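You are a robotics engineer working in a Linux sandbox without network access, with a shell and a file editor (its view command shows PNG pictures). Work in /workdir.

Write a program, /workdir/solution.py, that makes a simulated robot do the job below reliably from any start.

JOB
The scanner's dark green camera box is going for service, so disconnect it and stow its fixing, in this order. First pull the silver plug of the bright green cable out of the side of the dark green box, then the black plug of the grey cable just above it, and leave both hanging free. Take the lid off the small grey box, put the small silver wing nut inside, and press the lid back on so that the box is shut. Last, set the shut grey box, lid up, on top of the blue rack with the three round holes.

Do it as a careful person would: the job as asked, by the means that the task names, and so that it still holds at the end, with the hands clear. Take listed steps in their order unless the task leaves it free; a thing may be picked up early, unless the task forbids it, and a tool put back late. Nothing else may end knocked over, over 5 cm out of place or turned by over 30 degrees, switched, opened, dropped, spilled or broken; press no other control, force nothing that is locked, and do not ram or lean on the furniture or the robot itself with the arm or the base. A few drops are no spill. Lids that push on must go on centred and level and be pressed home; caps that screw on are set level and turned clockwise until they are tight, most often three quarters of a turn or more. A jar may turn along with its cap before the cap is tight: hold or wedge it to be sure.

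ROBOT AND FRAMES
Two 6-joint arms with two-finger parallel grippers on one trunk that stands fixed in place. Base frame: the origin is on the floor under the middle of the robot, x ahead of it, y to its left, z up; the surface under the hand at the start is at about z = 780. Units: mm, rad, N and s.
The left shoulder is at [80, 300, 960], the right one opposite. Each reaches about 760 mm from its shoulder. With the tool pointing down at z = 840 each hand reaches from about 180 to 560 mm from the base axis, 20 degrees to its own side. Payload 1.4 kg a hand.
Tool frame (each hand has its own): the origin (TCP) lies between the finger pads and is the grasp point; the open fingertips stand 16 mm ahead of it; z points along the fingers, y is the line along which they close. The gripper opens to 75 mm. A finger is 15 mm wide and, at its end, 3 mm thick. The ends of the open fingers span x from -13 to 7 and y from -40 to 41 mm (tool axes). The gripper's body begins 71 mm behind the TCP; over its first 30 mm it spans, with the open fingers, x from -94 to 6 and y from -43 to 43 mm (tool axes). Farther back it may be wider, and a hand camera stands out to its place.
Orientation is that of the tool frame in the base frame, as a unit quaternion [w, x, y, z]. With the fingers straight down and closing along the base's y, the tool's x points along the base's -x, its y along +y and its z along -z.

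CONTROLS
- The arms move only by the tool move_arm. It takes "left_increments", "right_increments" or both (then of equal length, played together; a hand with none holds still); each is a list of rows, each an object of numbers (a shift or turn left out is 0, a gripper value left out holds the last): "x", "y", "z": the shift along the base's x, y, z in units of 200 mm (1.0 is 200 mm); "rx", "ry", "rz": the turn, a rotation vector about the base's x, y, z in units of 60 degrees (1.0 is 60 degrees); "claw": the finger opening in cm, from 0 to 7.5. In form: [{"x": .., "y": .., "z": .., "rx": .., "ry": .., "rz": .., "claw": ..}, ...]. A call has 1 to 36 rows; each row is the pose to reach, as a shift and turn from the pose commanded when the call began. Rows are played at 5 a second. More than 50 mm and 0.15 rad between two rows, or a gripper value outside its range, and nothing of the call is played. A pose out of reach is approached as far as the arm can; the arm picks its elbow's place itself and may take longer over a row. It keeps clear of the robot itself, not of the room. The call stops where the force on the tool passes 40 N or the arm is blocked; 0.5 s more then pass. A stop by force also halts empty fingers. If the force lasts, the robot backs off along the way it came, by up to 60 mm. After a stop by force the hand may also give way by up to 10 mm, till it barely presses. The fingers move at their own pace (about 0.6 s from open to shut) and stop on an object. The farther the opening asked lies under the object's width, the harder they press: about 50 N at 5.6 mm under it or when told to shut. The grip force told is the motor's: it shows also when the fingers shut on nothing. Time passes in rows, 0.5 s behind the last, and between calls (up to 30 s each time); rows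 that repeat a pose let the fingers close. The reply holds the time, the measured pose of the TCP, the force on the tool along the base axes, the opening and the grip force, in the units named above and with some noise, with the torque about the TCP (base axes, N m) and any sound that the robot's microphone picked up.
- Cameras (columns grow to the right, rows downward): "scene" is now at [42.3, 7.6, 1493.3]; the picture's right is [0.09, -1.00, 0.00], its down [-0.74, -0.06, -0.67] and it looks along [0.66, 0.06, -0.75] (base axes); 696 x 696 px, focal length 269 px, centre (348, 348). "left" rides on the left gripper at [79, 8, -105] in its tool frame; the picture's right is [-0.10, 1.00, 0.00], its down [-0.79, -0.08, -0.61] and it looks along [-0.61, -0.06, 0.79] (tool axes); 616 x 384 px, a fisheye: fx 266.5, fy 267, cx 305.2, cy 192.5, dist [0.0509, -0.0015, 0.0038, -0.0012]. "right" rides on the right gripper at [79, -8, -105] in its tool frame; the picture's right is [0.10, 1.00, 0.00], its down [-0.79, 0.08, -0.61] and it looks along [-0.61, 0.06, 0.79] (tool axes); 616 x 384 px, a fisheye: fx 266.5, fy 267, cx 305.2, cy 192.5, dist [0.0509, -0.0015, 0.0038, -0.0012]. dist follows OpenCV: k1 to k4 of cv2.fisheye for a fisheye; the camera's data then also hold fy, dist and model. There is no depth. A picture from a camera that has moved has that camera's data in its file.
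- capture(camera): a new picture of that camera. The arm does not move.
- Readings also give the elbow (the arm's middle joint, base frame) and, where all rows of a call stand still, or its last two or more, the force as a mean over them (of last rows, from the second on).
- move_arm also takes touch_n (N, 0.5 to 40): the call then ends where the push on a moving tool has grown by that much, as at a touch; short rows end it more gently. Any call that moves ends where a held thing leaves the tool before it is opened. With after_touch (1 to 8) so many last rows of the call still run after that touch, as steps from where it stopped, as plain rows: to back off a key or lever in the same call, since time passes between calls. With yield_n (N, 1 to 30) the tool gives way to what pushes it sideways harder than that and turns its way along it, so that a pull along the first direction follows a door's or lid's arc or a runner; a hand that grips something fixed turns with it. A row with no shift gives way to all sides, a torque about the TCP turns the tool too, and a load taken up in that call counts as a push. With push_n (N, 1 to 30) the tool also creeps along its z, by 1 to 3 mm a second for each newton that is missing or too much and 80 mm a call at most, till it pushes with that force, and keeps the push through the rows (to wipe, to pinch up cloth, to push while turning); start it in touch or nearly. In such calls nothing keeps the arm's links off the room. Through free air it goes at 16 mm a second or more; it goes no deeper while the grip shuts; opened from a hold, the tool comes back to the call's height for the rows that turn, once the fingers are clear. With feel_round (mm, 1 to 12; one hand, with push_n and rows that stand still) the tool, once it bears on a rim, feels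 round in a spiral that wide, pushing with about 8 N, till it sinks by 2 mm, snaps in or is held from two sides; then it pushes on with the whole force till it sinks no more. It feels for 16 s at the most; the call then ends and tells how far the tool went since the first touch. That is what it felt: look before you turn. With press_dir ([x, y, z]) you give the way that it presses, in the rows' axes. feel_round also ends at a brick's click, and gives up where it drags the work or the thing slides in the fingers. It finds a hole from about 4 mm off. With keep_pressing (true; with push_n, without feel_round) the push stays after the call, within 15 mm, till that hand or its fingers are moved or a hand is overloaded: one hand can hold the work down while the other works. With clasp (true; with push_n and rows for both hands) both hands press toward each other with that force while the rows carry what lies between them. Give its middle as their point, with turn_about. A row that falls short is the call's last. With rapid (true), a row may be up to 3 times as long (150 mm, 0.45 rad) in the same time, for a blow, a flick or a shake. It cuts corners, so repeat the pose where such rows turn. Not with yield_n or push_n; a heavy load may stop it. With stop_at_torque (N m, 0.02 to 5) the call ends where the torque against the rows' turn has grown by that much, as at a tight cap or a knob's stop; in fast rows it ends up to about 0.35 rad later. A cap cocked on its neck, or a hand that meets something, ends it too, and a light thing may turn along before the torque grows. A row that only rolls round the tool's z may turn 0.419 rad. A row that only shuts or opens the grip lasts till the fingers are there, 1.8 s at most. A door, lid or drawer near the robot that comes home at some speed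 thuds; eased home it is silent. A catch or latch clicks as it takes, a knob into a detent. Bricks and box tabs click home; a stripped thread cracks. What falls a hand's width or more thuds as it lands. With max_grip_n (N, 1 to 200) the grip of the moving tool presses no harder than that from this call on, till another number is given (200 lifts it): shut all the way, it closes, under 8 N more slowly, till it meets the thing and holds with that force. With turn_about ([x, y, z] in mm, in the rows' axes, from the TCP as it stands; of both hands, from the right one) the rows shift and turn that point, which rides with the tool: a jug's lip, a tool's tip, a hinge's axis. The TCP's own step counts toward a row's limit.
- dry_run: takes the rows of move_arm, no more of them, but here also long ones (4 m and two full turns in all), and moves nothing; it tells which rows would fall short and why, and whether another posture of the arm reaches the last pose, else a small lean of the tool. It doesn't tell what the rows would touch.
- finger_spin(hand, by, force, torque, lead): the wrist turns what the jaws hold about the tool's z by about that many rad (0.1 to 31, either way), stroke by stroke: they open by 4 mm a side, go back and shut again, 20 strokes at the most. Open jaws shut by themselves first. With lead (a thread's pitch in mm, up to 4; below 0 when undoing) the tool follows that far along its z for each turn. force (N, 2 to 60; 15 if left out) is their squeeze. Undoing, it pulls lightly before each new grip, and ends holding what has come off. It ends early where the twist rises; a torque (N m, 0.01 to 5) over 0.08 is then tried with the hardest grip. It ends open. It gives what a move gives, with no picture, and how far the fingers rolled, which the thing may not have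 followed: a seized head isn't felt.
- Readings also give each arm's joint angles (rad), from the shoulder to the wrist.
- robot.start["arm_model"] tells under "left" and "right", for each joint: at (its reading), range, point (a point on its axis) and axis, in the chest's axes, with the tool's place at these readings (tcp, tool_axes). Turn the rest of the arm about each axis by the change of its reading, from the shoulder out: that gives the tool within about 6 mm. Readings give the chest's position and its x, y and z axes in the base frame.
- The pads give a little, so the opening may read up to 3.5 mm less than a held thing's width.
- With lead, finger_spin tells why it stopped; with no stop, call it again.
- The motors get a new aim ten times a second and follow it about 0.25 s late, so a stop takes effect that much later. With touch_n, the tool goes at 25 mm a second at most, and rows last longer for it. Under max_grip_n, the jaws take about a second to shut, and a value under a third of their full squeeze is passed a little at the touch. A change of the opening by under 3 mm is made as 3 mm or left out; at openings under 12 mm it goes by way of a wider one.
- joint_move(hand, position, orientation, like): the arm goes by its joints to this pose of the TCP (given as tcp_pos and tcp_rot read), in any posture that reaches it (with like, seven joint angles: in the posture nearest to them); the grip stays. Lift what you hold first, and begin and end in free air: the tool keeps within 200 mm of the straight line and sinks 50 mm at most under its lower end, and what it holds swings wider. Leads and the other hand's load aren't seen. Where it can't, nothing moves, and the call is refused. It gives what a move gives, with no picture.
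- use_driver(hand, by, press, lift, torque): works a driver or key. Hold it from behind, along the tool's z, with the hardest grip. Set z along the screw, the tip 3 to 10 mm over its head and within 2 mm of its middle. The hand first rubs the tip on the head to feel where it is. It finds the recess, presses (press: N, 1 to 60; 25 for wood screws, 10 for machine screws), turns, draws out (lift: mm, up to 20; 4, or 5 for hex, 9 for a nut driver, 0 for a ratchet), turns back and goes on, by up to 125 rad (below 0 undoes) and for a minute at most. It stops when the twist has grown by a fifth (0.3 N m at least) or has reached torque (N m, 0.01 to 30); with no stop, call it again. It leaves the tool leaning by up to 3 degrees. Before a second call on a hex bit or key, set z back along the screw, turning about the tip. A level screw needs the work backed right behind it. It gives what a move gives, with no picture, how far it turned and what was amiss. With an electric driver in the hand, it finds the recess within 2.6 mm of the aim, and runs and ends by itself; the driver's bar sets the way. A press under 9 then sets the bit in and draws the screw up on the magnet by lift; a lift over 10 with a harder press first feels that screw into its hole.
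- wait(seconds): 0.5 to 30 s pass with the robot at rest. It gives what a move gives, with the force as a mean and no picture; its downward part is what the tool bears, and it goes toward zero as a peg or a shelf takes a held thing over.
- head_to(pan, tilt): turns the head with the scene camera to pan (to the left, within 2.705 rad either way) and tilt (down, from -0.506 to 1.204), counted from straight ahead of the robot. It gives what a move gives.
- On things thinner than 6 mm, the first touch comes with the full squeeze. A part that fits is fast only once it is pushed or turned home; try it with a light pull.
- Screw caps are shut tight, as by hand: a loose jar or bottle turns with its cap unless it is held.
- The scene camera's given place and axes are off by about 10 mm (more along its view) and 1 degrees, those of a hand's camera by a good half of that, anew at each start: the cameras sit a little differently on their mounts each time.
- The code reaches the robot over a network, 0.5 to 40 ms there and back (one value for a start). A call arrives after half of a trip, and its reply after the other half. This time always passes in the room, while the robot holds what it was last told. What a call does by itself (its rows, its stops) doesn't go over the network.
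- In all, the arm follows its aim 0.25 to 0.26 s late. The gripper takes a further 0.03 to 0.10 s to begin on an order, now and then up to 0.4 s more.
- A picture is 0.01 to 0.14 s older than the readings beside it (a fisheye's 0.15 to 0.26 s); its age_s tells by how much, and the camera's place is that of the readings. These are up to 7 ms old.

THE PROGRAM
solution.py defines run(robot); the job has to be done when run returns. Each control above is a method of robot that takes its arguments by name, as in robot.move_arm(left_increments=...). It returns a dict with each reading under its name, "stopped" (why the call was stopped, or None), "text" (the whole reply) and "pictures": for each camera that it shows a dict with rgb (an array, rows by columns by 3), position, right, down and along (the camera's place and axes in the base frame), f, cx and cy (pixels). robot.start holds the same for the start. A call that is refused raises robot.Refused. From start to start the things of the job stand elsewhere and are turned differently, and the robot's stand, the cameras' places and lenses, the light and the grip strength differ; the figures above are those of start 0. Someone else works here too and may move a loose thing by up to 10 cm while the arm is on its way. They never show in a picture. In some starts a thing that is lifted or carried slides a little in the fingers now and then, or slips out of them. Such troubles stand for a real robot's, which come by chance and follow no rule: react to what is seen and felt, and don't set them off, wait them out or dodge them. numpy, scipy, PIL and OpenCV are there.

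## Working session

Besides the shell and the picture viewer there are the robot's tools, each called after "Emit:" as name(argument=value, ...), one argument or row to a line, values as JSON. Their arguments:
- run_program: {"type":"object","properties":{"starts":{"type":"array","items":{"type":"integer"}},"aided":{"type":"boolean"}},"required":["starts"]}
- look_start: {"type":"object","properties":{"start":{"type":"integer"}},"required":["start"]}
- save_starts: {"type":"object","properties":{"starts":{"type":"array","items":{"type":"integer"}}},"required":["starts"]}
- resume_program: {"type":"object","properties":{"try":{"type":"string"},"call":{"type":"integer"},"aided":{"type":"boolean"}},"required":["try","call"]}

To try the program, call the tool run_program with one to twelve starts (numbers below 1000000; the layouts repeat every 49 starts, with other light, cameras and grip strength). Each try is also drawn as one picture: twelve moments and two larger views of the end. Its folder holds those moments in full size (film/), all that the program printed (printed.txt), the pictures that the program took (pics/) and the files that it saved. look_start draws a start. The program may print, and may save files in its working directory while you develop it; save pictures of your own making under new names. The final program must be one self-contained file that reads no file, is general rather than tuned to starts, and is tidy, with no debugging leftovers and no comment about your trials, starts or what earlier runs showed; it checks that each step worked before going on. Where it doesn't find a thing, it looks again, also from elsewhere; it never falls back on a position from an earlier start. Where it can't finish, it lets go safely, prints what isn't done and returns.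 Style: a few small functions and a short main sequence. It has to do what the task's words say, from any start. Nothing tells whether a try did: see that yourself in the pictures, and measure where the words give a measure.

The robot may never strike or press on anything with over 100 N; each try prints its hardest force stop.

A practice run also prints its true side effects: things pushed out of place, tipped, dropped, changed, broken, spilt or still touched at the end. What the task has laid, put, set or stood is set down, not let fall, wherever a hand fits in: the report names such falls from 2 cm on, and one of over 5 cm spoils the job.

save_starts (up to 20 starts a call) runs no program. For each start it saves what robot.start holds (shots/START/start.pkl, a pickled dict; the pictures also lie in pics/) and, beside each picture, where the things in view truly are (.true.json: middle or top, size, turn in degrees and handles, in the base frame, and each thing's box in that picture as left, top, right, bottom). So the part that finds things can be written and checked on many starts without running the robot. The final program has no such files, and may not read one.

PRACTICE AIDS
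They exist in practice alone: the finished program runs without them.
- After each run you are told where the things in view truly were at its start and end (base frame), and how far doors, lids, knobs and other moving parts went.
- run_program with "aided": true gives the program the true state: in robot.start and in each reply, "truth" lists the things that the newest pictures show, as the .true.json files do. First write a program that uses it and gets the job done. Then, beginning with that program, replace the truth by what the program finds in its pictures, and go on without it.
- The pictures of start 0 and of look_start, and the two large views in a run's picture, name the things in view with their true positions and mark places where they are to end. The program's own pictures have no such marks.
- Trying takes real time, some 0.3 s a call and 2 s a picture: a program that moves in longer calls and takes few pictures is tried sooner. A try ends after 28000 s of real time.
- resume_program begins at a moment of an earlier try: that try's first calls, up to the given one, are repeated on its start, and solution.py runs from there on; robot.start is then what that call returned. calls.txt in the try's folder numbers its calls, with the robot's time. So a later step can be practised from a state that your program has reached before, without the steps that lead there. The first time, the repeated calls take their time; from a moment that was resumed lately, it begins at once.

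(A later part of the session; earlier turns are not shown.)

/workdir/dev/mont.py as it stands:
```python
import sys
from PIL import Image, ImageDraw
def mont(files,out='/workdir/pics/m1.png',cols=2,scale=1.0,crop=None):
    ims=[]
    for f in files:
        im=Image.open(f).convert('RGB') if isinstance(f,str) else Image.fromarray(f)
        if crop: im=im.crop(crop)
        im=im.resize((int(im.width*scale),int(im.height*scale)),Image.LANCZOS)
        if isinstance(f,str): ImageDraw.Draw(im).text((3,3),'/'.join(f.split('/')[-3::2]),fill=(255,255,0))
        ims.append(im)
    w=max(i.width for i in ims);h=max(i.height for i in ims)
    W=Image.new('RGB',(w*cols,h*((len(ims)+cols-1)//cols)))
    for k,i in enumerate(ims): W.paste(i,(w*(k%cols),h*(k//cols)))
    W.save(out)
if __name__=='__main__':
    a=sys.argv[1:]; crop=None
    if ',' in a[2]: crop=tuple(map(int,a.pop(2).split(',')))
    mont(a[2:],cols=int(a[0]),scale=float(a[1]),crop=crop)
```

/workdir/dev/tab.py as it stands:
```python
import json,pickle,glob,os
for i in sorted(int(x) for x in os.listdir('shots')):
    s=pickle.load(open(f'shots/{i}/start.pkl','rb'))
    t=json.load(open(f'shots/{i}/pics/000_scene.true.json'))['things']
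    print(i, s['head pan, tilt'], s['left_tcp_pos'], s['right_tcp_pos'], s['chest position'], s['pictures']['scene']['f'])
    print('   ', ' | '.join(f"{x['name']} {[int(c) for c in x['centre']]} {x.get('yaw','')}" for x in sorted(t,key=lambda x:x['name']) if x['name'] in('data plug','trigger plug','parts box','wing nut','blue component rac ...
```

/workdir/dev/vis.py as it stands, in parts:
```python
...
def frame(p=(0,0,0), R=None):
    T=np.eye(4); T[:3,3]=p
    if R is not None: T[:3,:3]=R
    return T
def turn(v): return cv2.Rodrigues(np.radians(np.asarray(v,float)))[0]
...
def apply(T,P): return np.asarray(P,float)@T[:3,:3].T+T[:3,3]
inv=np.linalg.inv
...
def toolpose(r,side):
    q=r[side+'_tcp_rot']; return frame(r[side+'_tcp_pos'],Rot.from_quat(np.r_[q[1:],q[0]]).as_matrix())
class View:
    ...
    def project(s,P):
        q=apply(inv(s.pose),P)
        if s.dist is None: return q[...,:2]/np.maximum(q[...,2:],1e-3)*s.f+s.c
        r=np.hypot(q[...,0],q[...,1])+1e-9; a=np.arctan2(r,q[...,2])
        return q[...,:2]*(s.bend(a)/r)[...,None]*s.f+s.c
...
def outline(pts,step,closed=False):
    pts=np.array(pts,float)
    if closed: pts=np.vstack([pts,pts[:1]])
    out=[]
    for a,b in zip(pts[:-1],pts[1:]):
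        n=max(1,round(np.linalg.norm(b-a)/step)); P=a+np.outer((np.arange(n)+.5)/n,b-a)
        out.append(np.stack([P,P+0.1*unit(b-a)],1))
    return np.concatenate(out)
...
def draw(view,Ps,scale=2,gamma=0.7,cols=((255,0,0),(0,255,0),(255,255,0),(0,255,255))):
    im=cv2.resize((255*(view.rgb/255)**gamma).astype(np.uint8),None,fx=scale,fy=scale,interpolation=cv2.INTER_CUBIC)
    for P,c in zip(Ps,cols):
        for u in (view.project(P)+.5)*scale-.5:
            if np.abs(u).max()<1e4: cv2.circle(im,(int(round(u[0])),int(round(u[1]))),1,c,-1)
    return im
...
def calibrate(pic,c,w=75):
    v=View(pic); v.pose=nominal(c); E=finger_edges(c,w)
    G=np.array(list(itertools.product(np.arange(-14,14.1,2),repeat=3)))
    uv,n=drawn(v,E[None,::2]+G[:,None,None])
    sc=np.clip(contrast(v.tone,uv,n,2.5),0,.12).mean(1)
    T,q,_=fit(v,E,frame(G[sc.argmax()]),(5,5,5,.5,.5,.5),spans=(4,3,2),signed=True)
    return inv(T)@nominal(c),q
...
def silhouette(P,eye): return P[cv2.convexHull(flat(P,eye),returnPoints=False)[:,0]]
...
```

View /workdir/pics/m1.png

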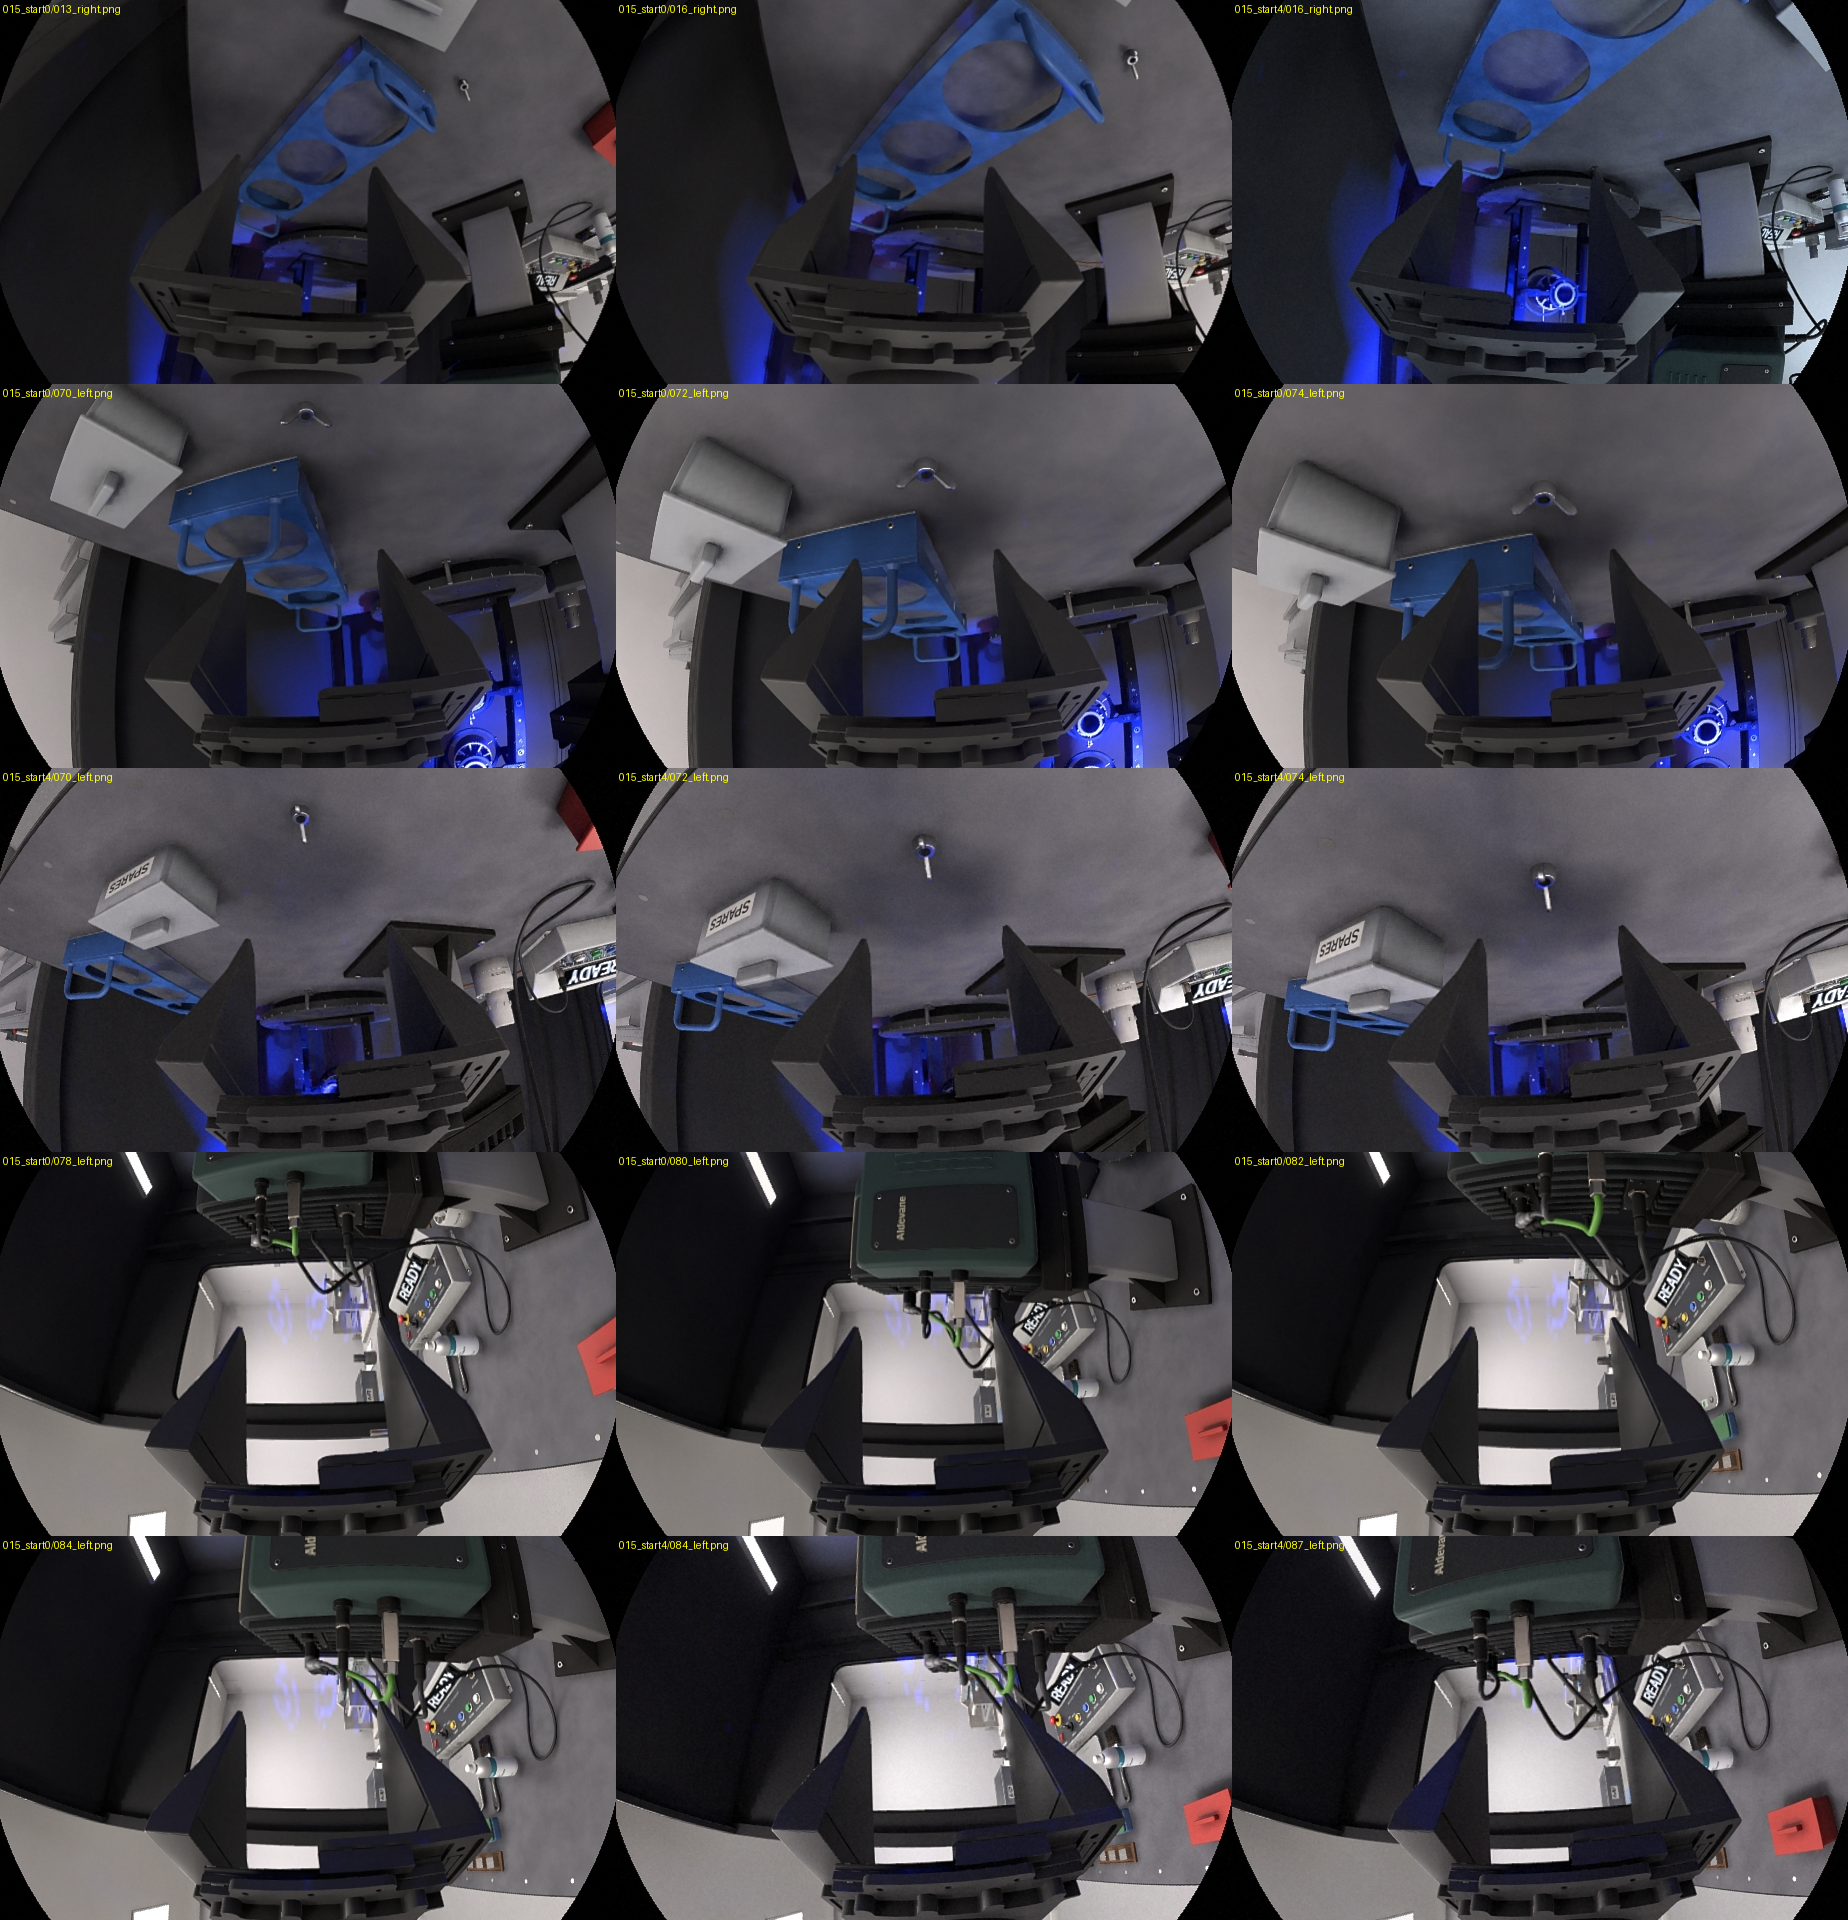

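```bash
cd /workdir; ls runs/004_start0/pics | grep png; python3 - <<'E'
import sys; sys.path.insert(0,'dev')
from mont import *
import numpy as np, glob
fs=['runs/015_start0/pics/080_left.png','runs/015_start4/pics/087_left.png']+sorted(glob.glob('runs/004_start0/pics/*_left.png'))[-2:]
ims=[(255*(np.array(Image.open(f).convert('RGB'))/255)**.6).astype(np.uint8) for f in fs]
mont(ims,cols=2,scale=2.5,crop=(150,0,480,230))
E
```

```text
000_left.png
000_right.png
000_scene.png
004_right.png
007_right.png
015_right.png
016_scene.png
022_left.png
025_left.png
029_left.png
032_left.png
033_scene.png
```

View /workdir/pics/m1.png

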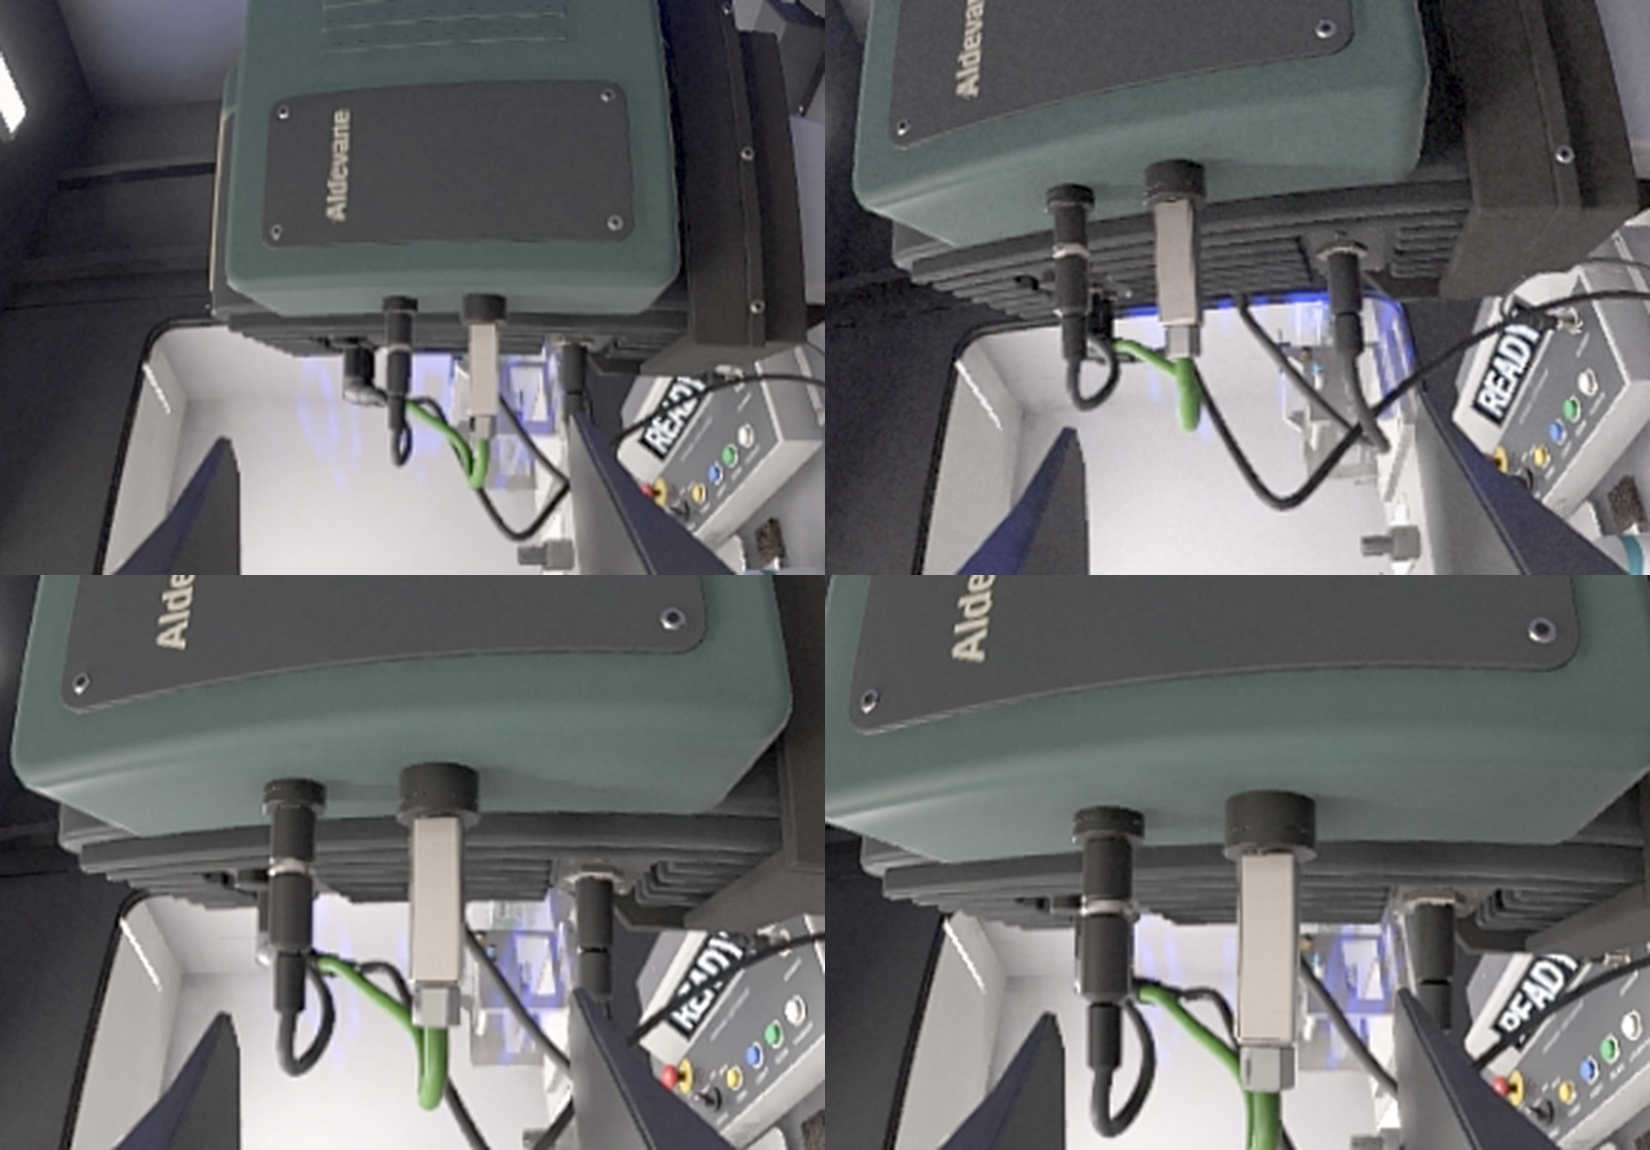

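```bash
cd /workdir; cat > dev/g1.py <<'E'
import sys; sys.path.insert(0,'/workdir/dev')
from vis import *; from mont import mont
import json
def green(v):
    b=cv2.GaussianBlur(v.rgb,(0,0),1.0); return (b[...,1]-b[...,0])/(b[...,1]+b[...,0]+12)
def plugT(things):
    t=[x for x in things if x['name']=='data plug'][0]
    return frame(t['centre'],turn([0,0,t['yaw']+90]))
V=[]
for i in range(35):
    s=pickle.load(open(f'shots/{i}/start.pkl','rb')); th=json.load(open(f'shots/{i}/pics/000_scene.true.json'))['things']
    try: V.append((View(s['pictures']['scene']),plugT(th),'s%d'%i))
    except IndexError: print('none',i)
for run,st in (('015_start0',0),('015_start4',4),('004_start0',0)):
    s=pickle.load(open(f'shots/{st}/start.pkl','rb')); th=json.load(open(f'shots/{st}/pics/000_scene.true.json'))['things']
    cam,q=calibrate(s['pictures']['left'],'left'); stated=inv(toolpose(s,'left'))@View(s['pictures']['left']).pose
    for tag,r in pickle.load(open(f'runs/{run}/log.pkl','rb')):
        if 'left' in r['pictures'] and r['pictures']['left']['position'][2]>1100:
            V.append((View(r['pictures']['left'],inv(stated)@cam),plugT(th),run))
pickle.dump(V,open('/tmp/V.pkl','wb'))
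print(len(V))
def box(x0,x1,y0,y1,z0,z1): return np.array(list(itertools.product((x0,x1),(y0,y1),(z0,z1))),float)
ims=[]
for v,T,n in (V[0],V[13],V[36],V[-2]):
    eye=apply(inv(T),v.pose[:3,3])
    E=np.concatenate([outline(silhouette(b,eye),5,True) for b in (box(41,231,-28,45,-100,120),box(58,140,-29,-29,-78,100),box(-20,28,-7,7,-7,7))])
    c=v.project(apply(T,[100,0,0])).astype(int); x0=np.clip(c[0]-170,0,260); y0=max(0,c[1]-110)
    ims.append(draw(v,[apply(T,E[:,0])])[2*y0:2*y0+440,2*x0:2*x0+680])
    g=np.clip(green(v)*600+100,0,255).astype(np.uint8)[y0:y0+220,x0:x0+340]
    ims.append(cv2.resize(np.dstack([g]*3),None,fx=2,fy=2))
mont(ims,cols=4,scale=.7)
E
python3 dev/g1.py
```

```text
49
```

View /workdir/pics/m1.png

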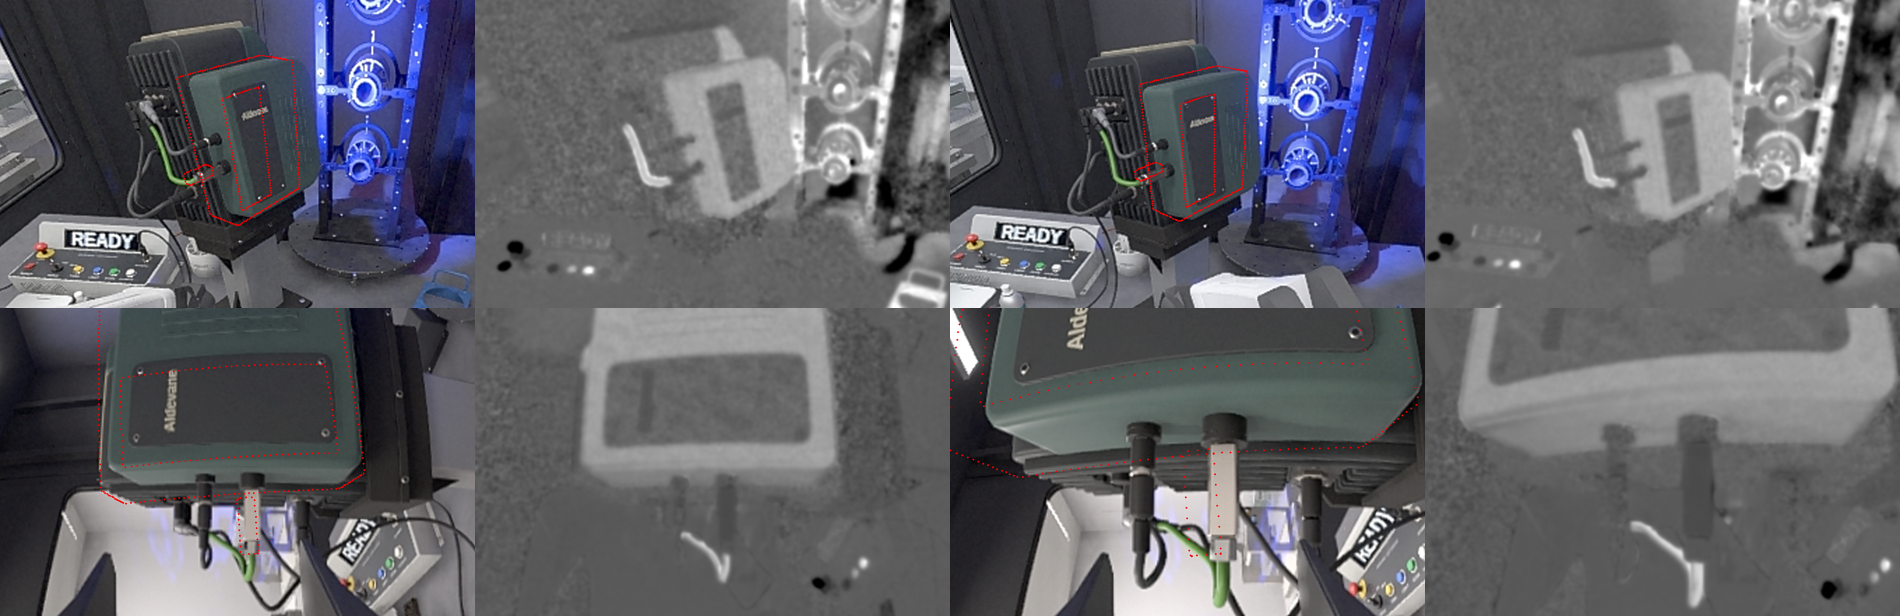

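```bash
cd /workdir; cat dev/e8.py dev/e9.py dev/e10.py; tail -12 runs/014_start0/calls.txt | cut -c1-150; tail -14 runs/014_start0/printed.txt | cut -c1-220; ls runs/014_start0/pics/*.png; python3 -c "
import pickle;s=pickle.load(open('shots/0/start.pkl','rb'));print(s['arm_model']['left'])"; python3 dev/tab.py | grep -v '^[0-9]' | sed 's/blue component //; s/ | trigger plug[^|]*|/ |/; s/parts //g; s/wing //; s/data //; s/, \(830\|802\|790\|1226\)\]/]/g' | cat -n
```

```text
def run(robot):
    A=Arm(robot,'right'); L=Arm(robot,'left')
    A.move(A.cp+[0,0,-8])
    u=np.array([.707,-.707,0]); R=tool(-45,50); c=np.array([422.5,-102,812])
    L.move(L.cp+[0,0,30]); L.move([330,100,900],tool(-40,40),claw=50)
    L.move(c-u*45+[0,0,10],R,step=20); sh(L)
    L.move(c+u*4,R,step=6); L.settle(c+u*4,R,n=1); sh(L); sh(A)
    for f in (6,15,30,50):
        L.move(claw=0,max_grip_n=f,hold=6); sh(L)
def run(robot):
    A=Arm(robot,'right'); L=Arm(robot,'left')
    u=np.array([.707,-.707,0])
    L.move(L.cp-u*60+[0,0,25],claw=75)
    A.move(A.cp+[0,0,-15]); 
    for i in range(8):
        A.move(A.cp+[0,0,-2],rv([5,0,0])@A.cR,hold=2); print(A.r['right_ft_torque']); sh(L)
    for i in range(4):
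        A.move(A.cp+[0,10,0],hold=2); print(A.r['right_ft_torque']); sh(L)
def run(robot):
    A=Arm(robot,'right'); L=Arm(robot,'left')
    up=-A.R[:,2]
    for d in (4,10,15,20,25,30):
        row=lambda v:dict(zip('xyz',map(float,v/200)))
        r=robot.move_arm(right_increments=[row(up*d*(i+1)/10) for i in range(10)],left_increments=[row(-up*d*(i+1)/10) for i in range(10)])
        print(d,r['clock'],r['right_tcp_pos'],r['left_tcp_pos'],r['right_contact_force'],r['left_contact_force'],notes(r),[k for k in r if k not in robot.start])
        r=robot.wait(seconds=2)
        print('  ',r['clock'],r['right_tcp_pos'],r['left_tcp_pos'],r['right_contact_force'],r['left_contact_force'],notes(r))
        sh(L)
        if r['right_tcp_pos'][2]-r['left_tcp_pos'][2]>70: break
    sh(A)
85 70.9 s move_arm
86 71.6 s move_arm
87 72.8 s move_arm
88 72.8 s capture
89 72.9 s capture
90 75.4 s move_arm
91 78.0 s wait
92 78.0 s capture
93 79.2 s move_arm
94 81.7 s wait
95 81.7 s capture
96 81.8 s capture
4 75.4 [427.3, -53.2, 901.9] [392.0, -8.9, 845.3] [4.3, 2.0, -7.6] [-2.7, -0.2, 7.8] [] ["left joints allow a turn about the tool's z of", "right joints allow a turn about the tool's z of"]
   78.0 [427.3, -53.3, 902.2] [392.0, -8.9, 845.4] [5.5, 0.4, -8.0] [-2.5, -0.2, 7.2] []
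     parts box [425.0, -58.0, 847.0] -48.0 9 | parts box lid [429.0, -61.0, 879.0] -48.0 9
10 79.2 [427.5, -53.4, 903.2] [392.5, -9.2, 845.4] [8.0, 3.2, -7.8] [-1.8, -0.3, 7.3] [] ['right hand out of reach, approached as far as the arm can', "left joints allow a turn about the tool's z of", "right joints allow
   81.7 [413.7, -42.6, 919.3] [383.8, -1.3, 819.3] [0.2, 1.1, -4.3] [-0.6, 0.0, 0.8] []
     parts box [417.0, -50.0, 815.0] -48.0 13 | parts box lid [413.0, -48.0, 897.0] -46.0 14
     parts box [417.0, -50.0, 815.0] -48.0 13 | parts box lid [413.0, -48.0, 897.0] -46.0 14
runs/014_start0/pics/109_right.png
runs/014_start0/pics/113_left.png
runs/014_start0/pics/116_left.png
runs/014_start0/pics/117_right.png
{'at': [0.00489, 0.466, 0.0, 1.62577, 1.05261, 1.56608, -0.00419], 'range': [[-2.58309, 3.01942], [-1.53589, 2.05949], [0.0, 0.0], [0.03491, 3.05433], [-1.53589, 1.53589], [0.03491, 3.10669], [-2.05949, 2.05949]], 'point': [[60.0, 300.0, -40.9], [80.0, 299.9, 0.0], [80.0, 299.9, 0.0], [198.6, 299.3, 235.9], [441.0, 298.1, 166.0], [480.3, 297.9, 91.9], [440.7, 298.0, 56.7]], 'axis': [[0.0, 0.0, -1.0], [0.0049, 1.0, 0.0], [0.0, 0.0, 0.0], [0.0049, 1.0, 0.0], [0.0049, 1.0, 0.0], [1.0, -0.0049, -0.0027], [0.0028, 0.0048, 1.0]], 'slides': [False, False, False, False, False, False, False], 'tcp': [396.3, 297.7, -74.2], 'tool_axes': [[-1.0, 0.0091, 0.0027], [0.0091, 0.9999, -0.0048], [-0.0028, -0.0048, -1.0]]}
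     1	    rack [733, -178] 160.0 | plug [650, 276] -120.0 | box [460, -152] -90.0 | box [460, 298] -90.0 | nut [542, -19] 50.0
     2	    rack [591, -80] 110.0 | plug [600, 226] -120.0 | box [348, -50] -90.0 | box [348, 400] -90.0 | nut [393, 142] -44.0
     3	    rack [780, -261] -153.0 | plug [650, 226] -120.0 | box [460, -205] -90.0 | box [460, 245] -90.0 | nut [472, -71] 54.0
     4	    rack [706, -293] 90.0 | plug [700, 176] -120.0 | box [461, -100] -90.0 | box [461, 350] -90.0 | nut [568, 76] -82.0
     5	    rack [667, -184] -14.0 | plug [650, 276] -120.0 | box [460, 32] -90.0 | box [460, 482] -90.0 | nut [447, 193] 170.0
     6	    rack [831, -197] 125.0 | plug [700, 276] -120.0 | box [550, 0] -90.0 | box [550, 450] -90.0 | trigger plug [709, 281, 1268] -120.0
     7	    rack [640, -4] 78.0 | plug [650, 276] -120.0 | box [460, 119] -90.0 | box [460, 569] -90.0 | nut [493, 251] -93.0
     8	    rack [700, -155] -137.0 | plug [650, 176] -120.0 | box [460, -22] -90.0 | box [460, 428] -90.0 | nut [461, 128] 7.0
     9	    rack [714, -304] -58.0 | plug [650, 176] -120.0 | box [460, -247] -90.0 | box [460, 203] -90.0 | nut [594, -49] -77.0
    10	    rack [739, -214] -92.0 | plug [550, 226] -120.0 | box [439, -50] -90.0 | box [439, 400] -90.0 | nut [432, 56] 63.0
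    11	    rack [663, -185] -127.0 | plug [600, 176] -120.0 | box [327, -100] -90.0 | box [327, 350] -90.0 | nut [363, 79] -44.0
    12	    rack [743, -9] 135.0 | plug [650, 276] -120.0 | box [460, 81] -90.0 | box [460, 531] -90.0 | nut [558, 258] -45.0
    13	    rack [777, -280] -70.0 | plug [650, 226] -120.0 | box [460, -164] -90.0 | box [460, 286] -90.0 | nut [504, -88] 180.0
    14	    rack [511, -663] 47.0 | plug [655, -335] -165.0 | box [366, -436] -135.0 | box [684, -118] -135.0 | nut [477, -320] -57.0
    15	    rack [662, -203] 4.0 | plug [650, 226] -120.0 | box [499, -50] -90.0 | box [499, 400] -90.0 | nut [524, 103] -93.0
    16	    rack [652, -109] 144.0 | plug [650, 176] -120.0 | box [383, -100] -90.0 | box [383, 350] -90.0 | nut [385, 89] 133.0
    17	    rack [717, -244] 74.0 | plug [650, 276] -120.0 | box [460, -136] -90.0 | box [460, 314] -90.0 | nut [518, -110] 90.0
    18	    rack [656, -324] -16.0 | plug [650, 176] -120.0 | box [499, -100] -90.0 | box [499, 350] -90.0 | nut [458, 69] 92.0
    19	    rack [759, -278] -23.0 | plug [650, 276] -120.0 | box [460, -137] -90.0 | box [460, 313] -90.0 | nut [479, -23] -46.0
    20	    rack [741, -227] -12.0 | plug [650, 176] -120.0 | box [408, -100] -90.0 | box [408, 350] -90.0 | nut [498, 12] 23.0
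    21	    rack [580, -332] -3.0 | plug [650, 226] -120.0 | box [460, -183] -90.0 | box [460, 267] -90.0 | nut [383, -77] -152.0
    22	    rack [662, -191] -93.0 | plug [650, 276] -120.0 | box [460, -151] -90.0 | box [460, 299] -90.0 | nut [504, -5] -150.0
    23	    rack [667, -91] 147.0 | plug [600, 226] -120.0 | box [348, -50] -90.0 | box [348, 400] -90.0 | nut [436, 153] -160.0
    24	    rack [708, -67] 107.0 | plug [600, 226] -120.0 | box [495, -50] -90.0 | box [495, 400] -90.0 | nut [425, 24] -55.0
    25	    rack [642, -211] -72.0 | plug [650, 226] -120.0 | box [460, 37] -90.0 | box [460, 487] -90.0 | nut [427, 215] -81.0
    26	    rack [689, -47] 113.0 | plug [700, 226] -120.0 | box [476, -50] -90.0 | box [476, 400] -90.0 | nut [472, 77] 3.0
    27	    rack [732, -121] -67.0 | plug [650, 226] -120.0 | box [460, 55] -90.0 | box [460, 505] -90.0 | nut [494, 146] 166.0
    28	    rack [569, -143] 119.0 | plug [600, 226] -120.0 | box [332, -50] -90.0 | box [332, 400] -90.0 | nut [310, 147] -72.0
    29	    rack [733, -139] -106.0 | plug [650, 276] -120.0 | box [488, 0] -90.0 | box [488, 450] -90.0 | nut [519, 135] -16.0
    30	    rack [735, 352] 42.0 | plug [335, 655] -75.0 | box [419, 348] -45.0 | nut [296, 419] -110.0
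    31	    rack [716, -156] -119.0 | plug [650, 226] -120.0 | box [460, 72] -90.0 | box [460, 522] -90.0 | nut [409, 160] 158.0
    32	    rack [639, -178] 172.0 | plug [700, 226] -120.0 | box [510, 21] -90.0 | box [510, 471] -90.0 | nut [599, 234] -140.0
    33	    rack [648, -63] -103.0 | plug [650, 226] -120.0 | box [403, -50] -90.0 | box [403, 400] -90.0 | nut [481, 75] -72.0
    34	    rack [776, -206] 171.0 | plug [700, 226] -120.0 | box [510, 22] -90.0 | box [510, 472] -90.0 | nut [426, 230] 151.0
    35	    rack [565, -302] 23.0 | plug [600, 226] -120.0 | box [410, -80] -90.0 | box [410, 370] -90.0 | nut [479, 134] 164.0
```

```bash
cd /workdir; python3 - <<'E'
import sys; sys.path.insert(0,'dev')
from mont import *
import numpy as np, glob
fs=sorted(glob.glob('runs/014_start0/pics/*.png'))
ims=[(255*(np.array(Image.open(f).convert('RGB'))/255)**.7).astype(np.uint8) for f in fs]
mont(ims,cols=2,scale=2,crop=(110,0,510,300))
E
```

```text
(no output)
```

View /workdir/pics/m1.png

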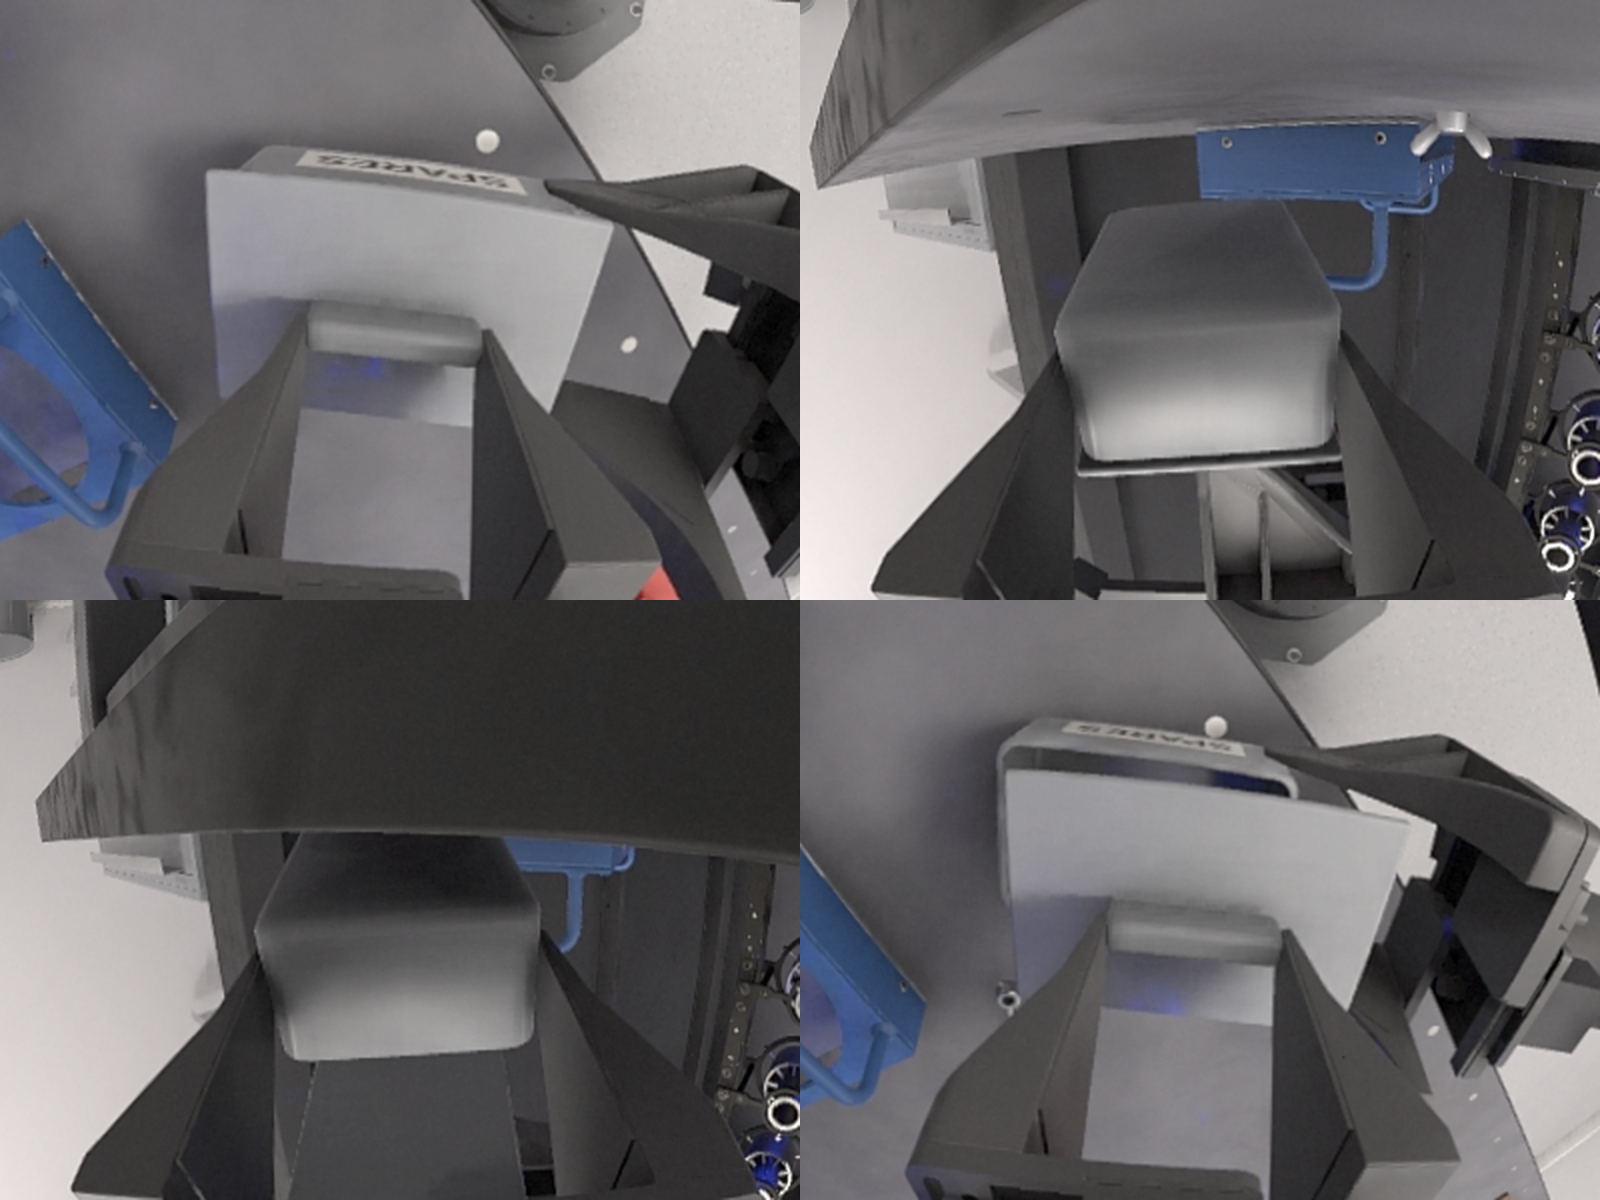

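```bash
mkdir -p /workdir/src; cd /workdir; cat > src/a_base.py <<'E'
"""Unplugs the scanner's camera box, shuts the wing nut in the grey box and sets that on the rack.

Lengths are in mm, forces in N and angles in degrees (joint angles in rad). Poses are 4 x 4
matrices in the base frame.
"""
import itertools

import cv2
import numpy as np
from numpy.linalg import inv, norm
from scipy.ndimage import map_coordinates
from scipy.optimize import least_squares
from scipy.spatial.transform import Rotation

UP = np.array([0.0, 0.0, 1.0])


class Failed(Exception):
    """A step did not have its effect."""


# ---------------------------------------------------------------- geometry

def turn(x=0.0, y=0.0, z=0.0):
    return cv2.Rodrigues(np.radians([x, y, z]).astype(float))[0]


def frame(position=(0, 0, 0), rotation=np.eye(3)):
    pose = np.eye(4)
    pose[:3, 3], pose[:3, :3] = position, rotation
    return pose


def place(pose, points):
    return np.asarray(points, float) @ pose[:3, :3].T + pose[:3, 3]


def shifted(pose, shift):
    return frame(shift) @ pose


def unit(vectors):
    return vectors / (norm(vectors, axis=-1, keepdims=True) + 1e-12)


def bearing(vector):
    return np.degrees(np.arctan2(vector[1], vector[0]))


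def change(start, end):
    """Shift and rotation vector from one pose to another."""
    twist = Rotation.from_matrix(end[:3, :3] @ start[:3, :3].T).as_rotvec(degrees=True)
    return end[:3, 3] - start[:3, 3], twist


def between(start, end, step, step_angle):
    """Evenly spaced poses on the straight way from start to end."""
    shift, twist = change(start, end)
    count = int(max(norm(shift) / step, norm(twist) / step_angle)) + 1
    return [frame(start[:3, 3] + shift * part, turn(*twist * part) @ start[:3, :3])
            for part in np.arange(1, count + 1) / count]


def pointing(yaw, lean, roll=0.0):
    """Tool orientation: lean 0 points down, lean 90 points level along yaw."""
    return turn(z=yaw) @ turn(y=180 - lean) @ turn(z=roll)


E
cat > src/b_arm.py <<'E'
# ---------------------------------------------------------------- arms

class Arm:
    JOINTS = [0, 1, 3, 4, 5, 6]
    FRICTION = np.array([0.003, 0.010, 0.007, 0.006, 0.005, 0.003])   # rad a joint trails its aim
    STIFFNESS = np.array([80, 80, 80, 10, 10, 10]) * 1000.0           # N mm per rad

    def __init__(self, robot, side):
        self.robot, self.side = robot, side
        model, chest = robot.start["arm_model"][side], np.array(robot.start["chest position"])
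        self.rest, self.limits, points, axes = (
            np.array(model[key])[self.JOINTS] for key in ("at", "range", "point", "axis"))
        self.points, self.axes = points + chest, unit(axes)
        self.home = frame(model["tcp"] + chest, Rotation.from_matrix(np.transpose(model["tool_axes"])).as_matrix())
        self.heading, self.sag = np.zeros(6), np.zeros(6)
        self.read(robot.start)
        self.aim = self.pose

    def read(self, reply):
        w, x, y, z = reply[self.side + "_tcp_rot"]
        self.pose = frame(reply[self.side + "_tcp_pos"], Rotation.from_quat([x, y, z, w]).as_matrix())
        self.angles = np.array(reply[self.side + "_joint angles"])[self.JOINTS]
        self.width = reply[self.side + "_grip_width"]
        self.reply = reply

    def forward(self, angles):
        """Tool pose and Jacobian at the given joint angles."""
        link, points, axes = np.eye(4), [], []
        for point, axis, angle in zip(self.points, self.axes, np.degrees(angles - self.rest)):
            points.append(place(link, point))
            axes.append(link[:3, :3] @ axis)
            rotation = turn(*axis * angle)
            link = link @ frame(point - rotation @ point, rotation)
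        pose = link @ self.home
        return pose, np.hstack([np.cross(axes, pose[:3, 3] - points), axes]).T

    def solve(self, goal, margin=0.02):
        """Joint angles for a tool pose, or None if it is out of reach."""
        angles, scale = self.rest.copy(), np.repeat([1 / 300, 1], 3)
        angles[0] = np.radians(self.yaw_to(goal[:3, 3])) * self.axes[0, 2]
        for _ in range(25):
            pose, jacobian = self.forward(angles)
            shift, twist = change(pose, goal)
            error, jacobian = np.r_[shift, np.radians(twist)] * scale, jacobian * scale[:, None]
            if norm(error) < 3e-4:
                return angles
            step = np.linalg.solve(jacobian.T @ jacobian + 1e-3 * np.eye(6), jacobian.T @ error)
            angles = np.clip(angles + step * min(1, 0.5 / abs(step).max()), *(self.limits + [margin, -margin]).T)
        return None

    def yaw_to(self, point):
        return bearing(point[:2] - self.points[0, :2])

    def play(self, poses, **options):
        """Commands the poses one after another."""
        for first in range(0, len(poses), 36):
            part, rows = poses[first:first + 36], []
            for pose in part:
                shift, twist = change(self.aim, pose)
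                rows.append(dict(zip(("x", "y", "z", "rx", "ry", "rz"), map(float, np.r_[shift / 200, twist / 60])),
                                 **options))
            reply = self.robot.move_arm(**{self.side + "_increments": rows})
            self.read(reply)
            if reply["stopped"] or "out of reach" in reply["text"]:
                self.aim = self.pose
                raise Failed(f"the {self.side} arm stopped short ({reply['stopped'] or 'out of reach'})")
            self.aim = part[-1]

    def move(self, goal, step=40, force=(0, 0, 0)):
        """Goes straight to a pose, aiming beyond it for friction and for a force to exert there."""
        angles = self.solve(goal)
        if angles is None:
            raise Failed(f"a pose is out of the {self.side} arm's reach")
        load = self.forward(angles)[1][:3].T @ force / self.STIFFNESS
        way = angles + load - self.angles
        self.heading = np.where(abs(way) > 0.0015, np.sign(way), self.heading)
        aim = self.forward(angles + load + self.heading * self.FRICTION + self.sag)[0]
        self.play(between(self.aim, aim, step, min(8, step / 2)))
        return angles - self.angles

    def reach(self, goal, step=40, within=3.0):
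        """Goes to a pose in free air and corrects until the readings agree with it."""
        for _ in range(5):
            self.sag = np.clip(self.sag + 0.7 * self.move(goal, step), -0.04, 0.04)
            shift, twist = change(self.pose, goal)
            if max(norm(shift), norm(twist)) < within:
                return

    def grip(self, opening):
        self.play([self.aim] * 2, claw=opening / 10)
        return self.width


E
cat > dev/x.py <<'E'
import pickle
LOG=[]
np.set_printoptions(precision=1,suppress=True,linewidth=200)
def snap(robot,cam,tag='',arm=None):
    r=dict(robot.capture(camera=cam))
    if arm is not None: r['pose']=arm.pose; r['width']=arm.width
    LOG.append((tag,r)); pickle.dump(LOG,open('log.pkl','wb')); return r
def truth(r,name,near=None):
    c=[x for x in r['truth'] if x['name']==name]
    if near is not None: c.sort(key=lambda x:norm(np.array(x['centre'])[:2]-near[:2]))
    return c[0] if c else None
def tpose(t,dyaw=0): return frame(t['centre'],turn(z=t['yaw']+dyaw))
def show(r,*names):
    print('    ',' | '.join(f"{t['name']} {t['centre']} {t.get('yaw')} {t.get('tilt')}" for t in r['truth'] if t['name'] in names and (t['centre'][1]<200 or 'plug' in t['name'])))
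def pr(T): return f"{T[:3,3]} {Rotation.from_matrix(T[:3,:3]).as_euler('xyz',degrees=True)}"
E
cat > dev/e12.py <<'E'
def run(robot):
    L=Arm(robot,'left'); S=tpose(truth(robot.start,'data plug'),90)
    rng=np.random.default_rng(0)
    L.move(frame([380,250,950],pointing(0,20)))
    for i in range(14):
        g=frame([420,150,950]+rng.normal(0,20,3),pointing(-20,20)) if i%3==0 else frame(L.pose[:3,3]+rng.normal(0,3,3),turn(*rng.normal(0,1,3))@L.pose[:3,:3])
        es=[]
        for k in range(5):
            L.sag=L.sag+.7*L.move(g); s,t=change(L.pose,g); es.append(f'{norm(s):.1f}/{norm(t):.1f}')
        print(i,*es,L.sag*1000)
    for name,o in (('data plug',[-3,0,0]),('trigger plug',[5,9,42])):
        G=S@frame(o,pointing(45,90,-90))
        L.reach(G@frame([0,0,-120])); L.grip(45); L.reach(G@frame([0,0,-30])); snap(robot,'left','pre',L); L.reach(G,10); snap(robot,'left','at',L)
        print('w',L.grip(0)); p0=L.pose; out=-S[:3,0]
        for f in range(3,40,3):
            L.move(shifted(p0,out*8),10,out*f); s,t=change(p0,L.pose); print(f,S[:3,:3].T@s,t,L.width,L.reply['left_contact_force'])
            if s@out>20: break
        L.reach(shifted(p0,out*45),10); show(snap(robot,'left','out',L),name)
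        L.grip(45); show(snap(robot,'left','rel',L),name)
        L.reach(L.pose@frame([0,0,-90]),20); show(snap(robot,'left','rel',L),name); show(snap(robot,'scene'),name)
E
cat src/a_base.py src/b_arm.py dev/x.py dev/e12.py > solution.py
```

```text
(no output)
```

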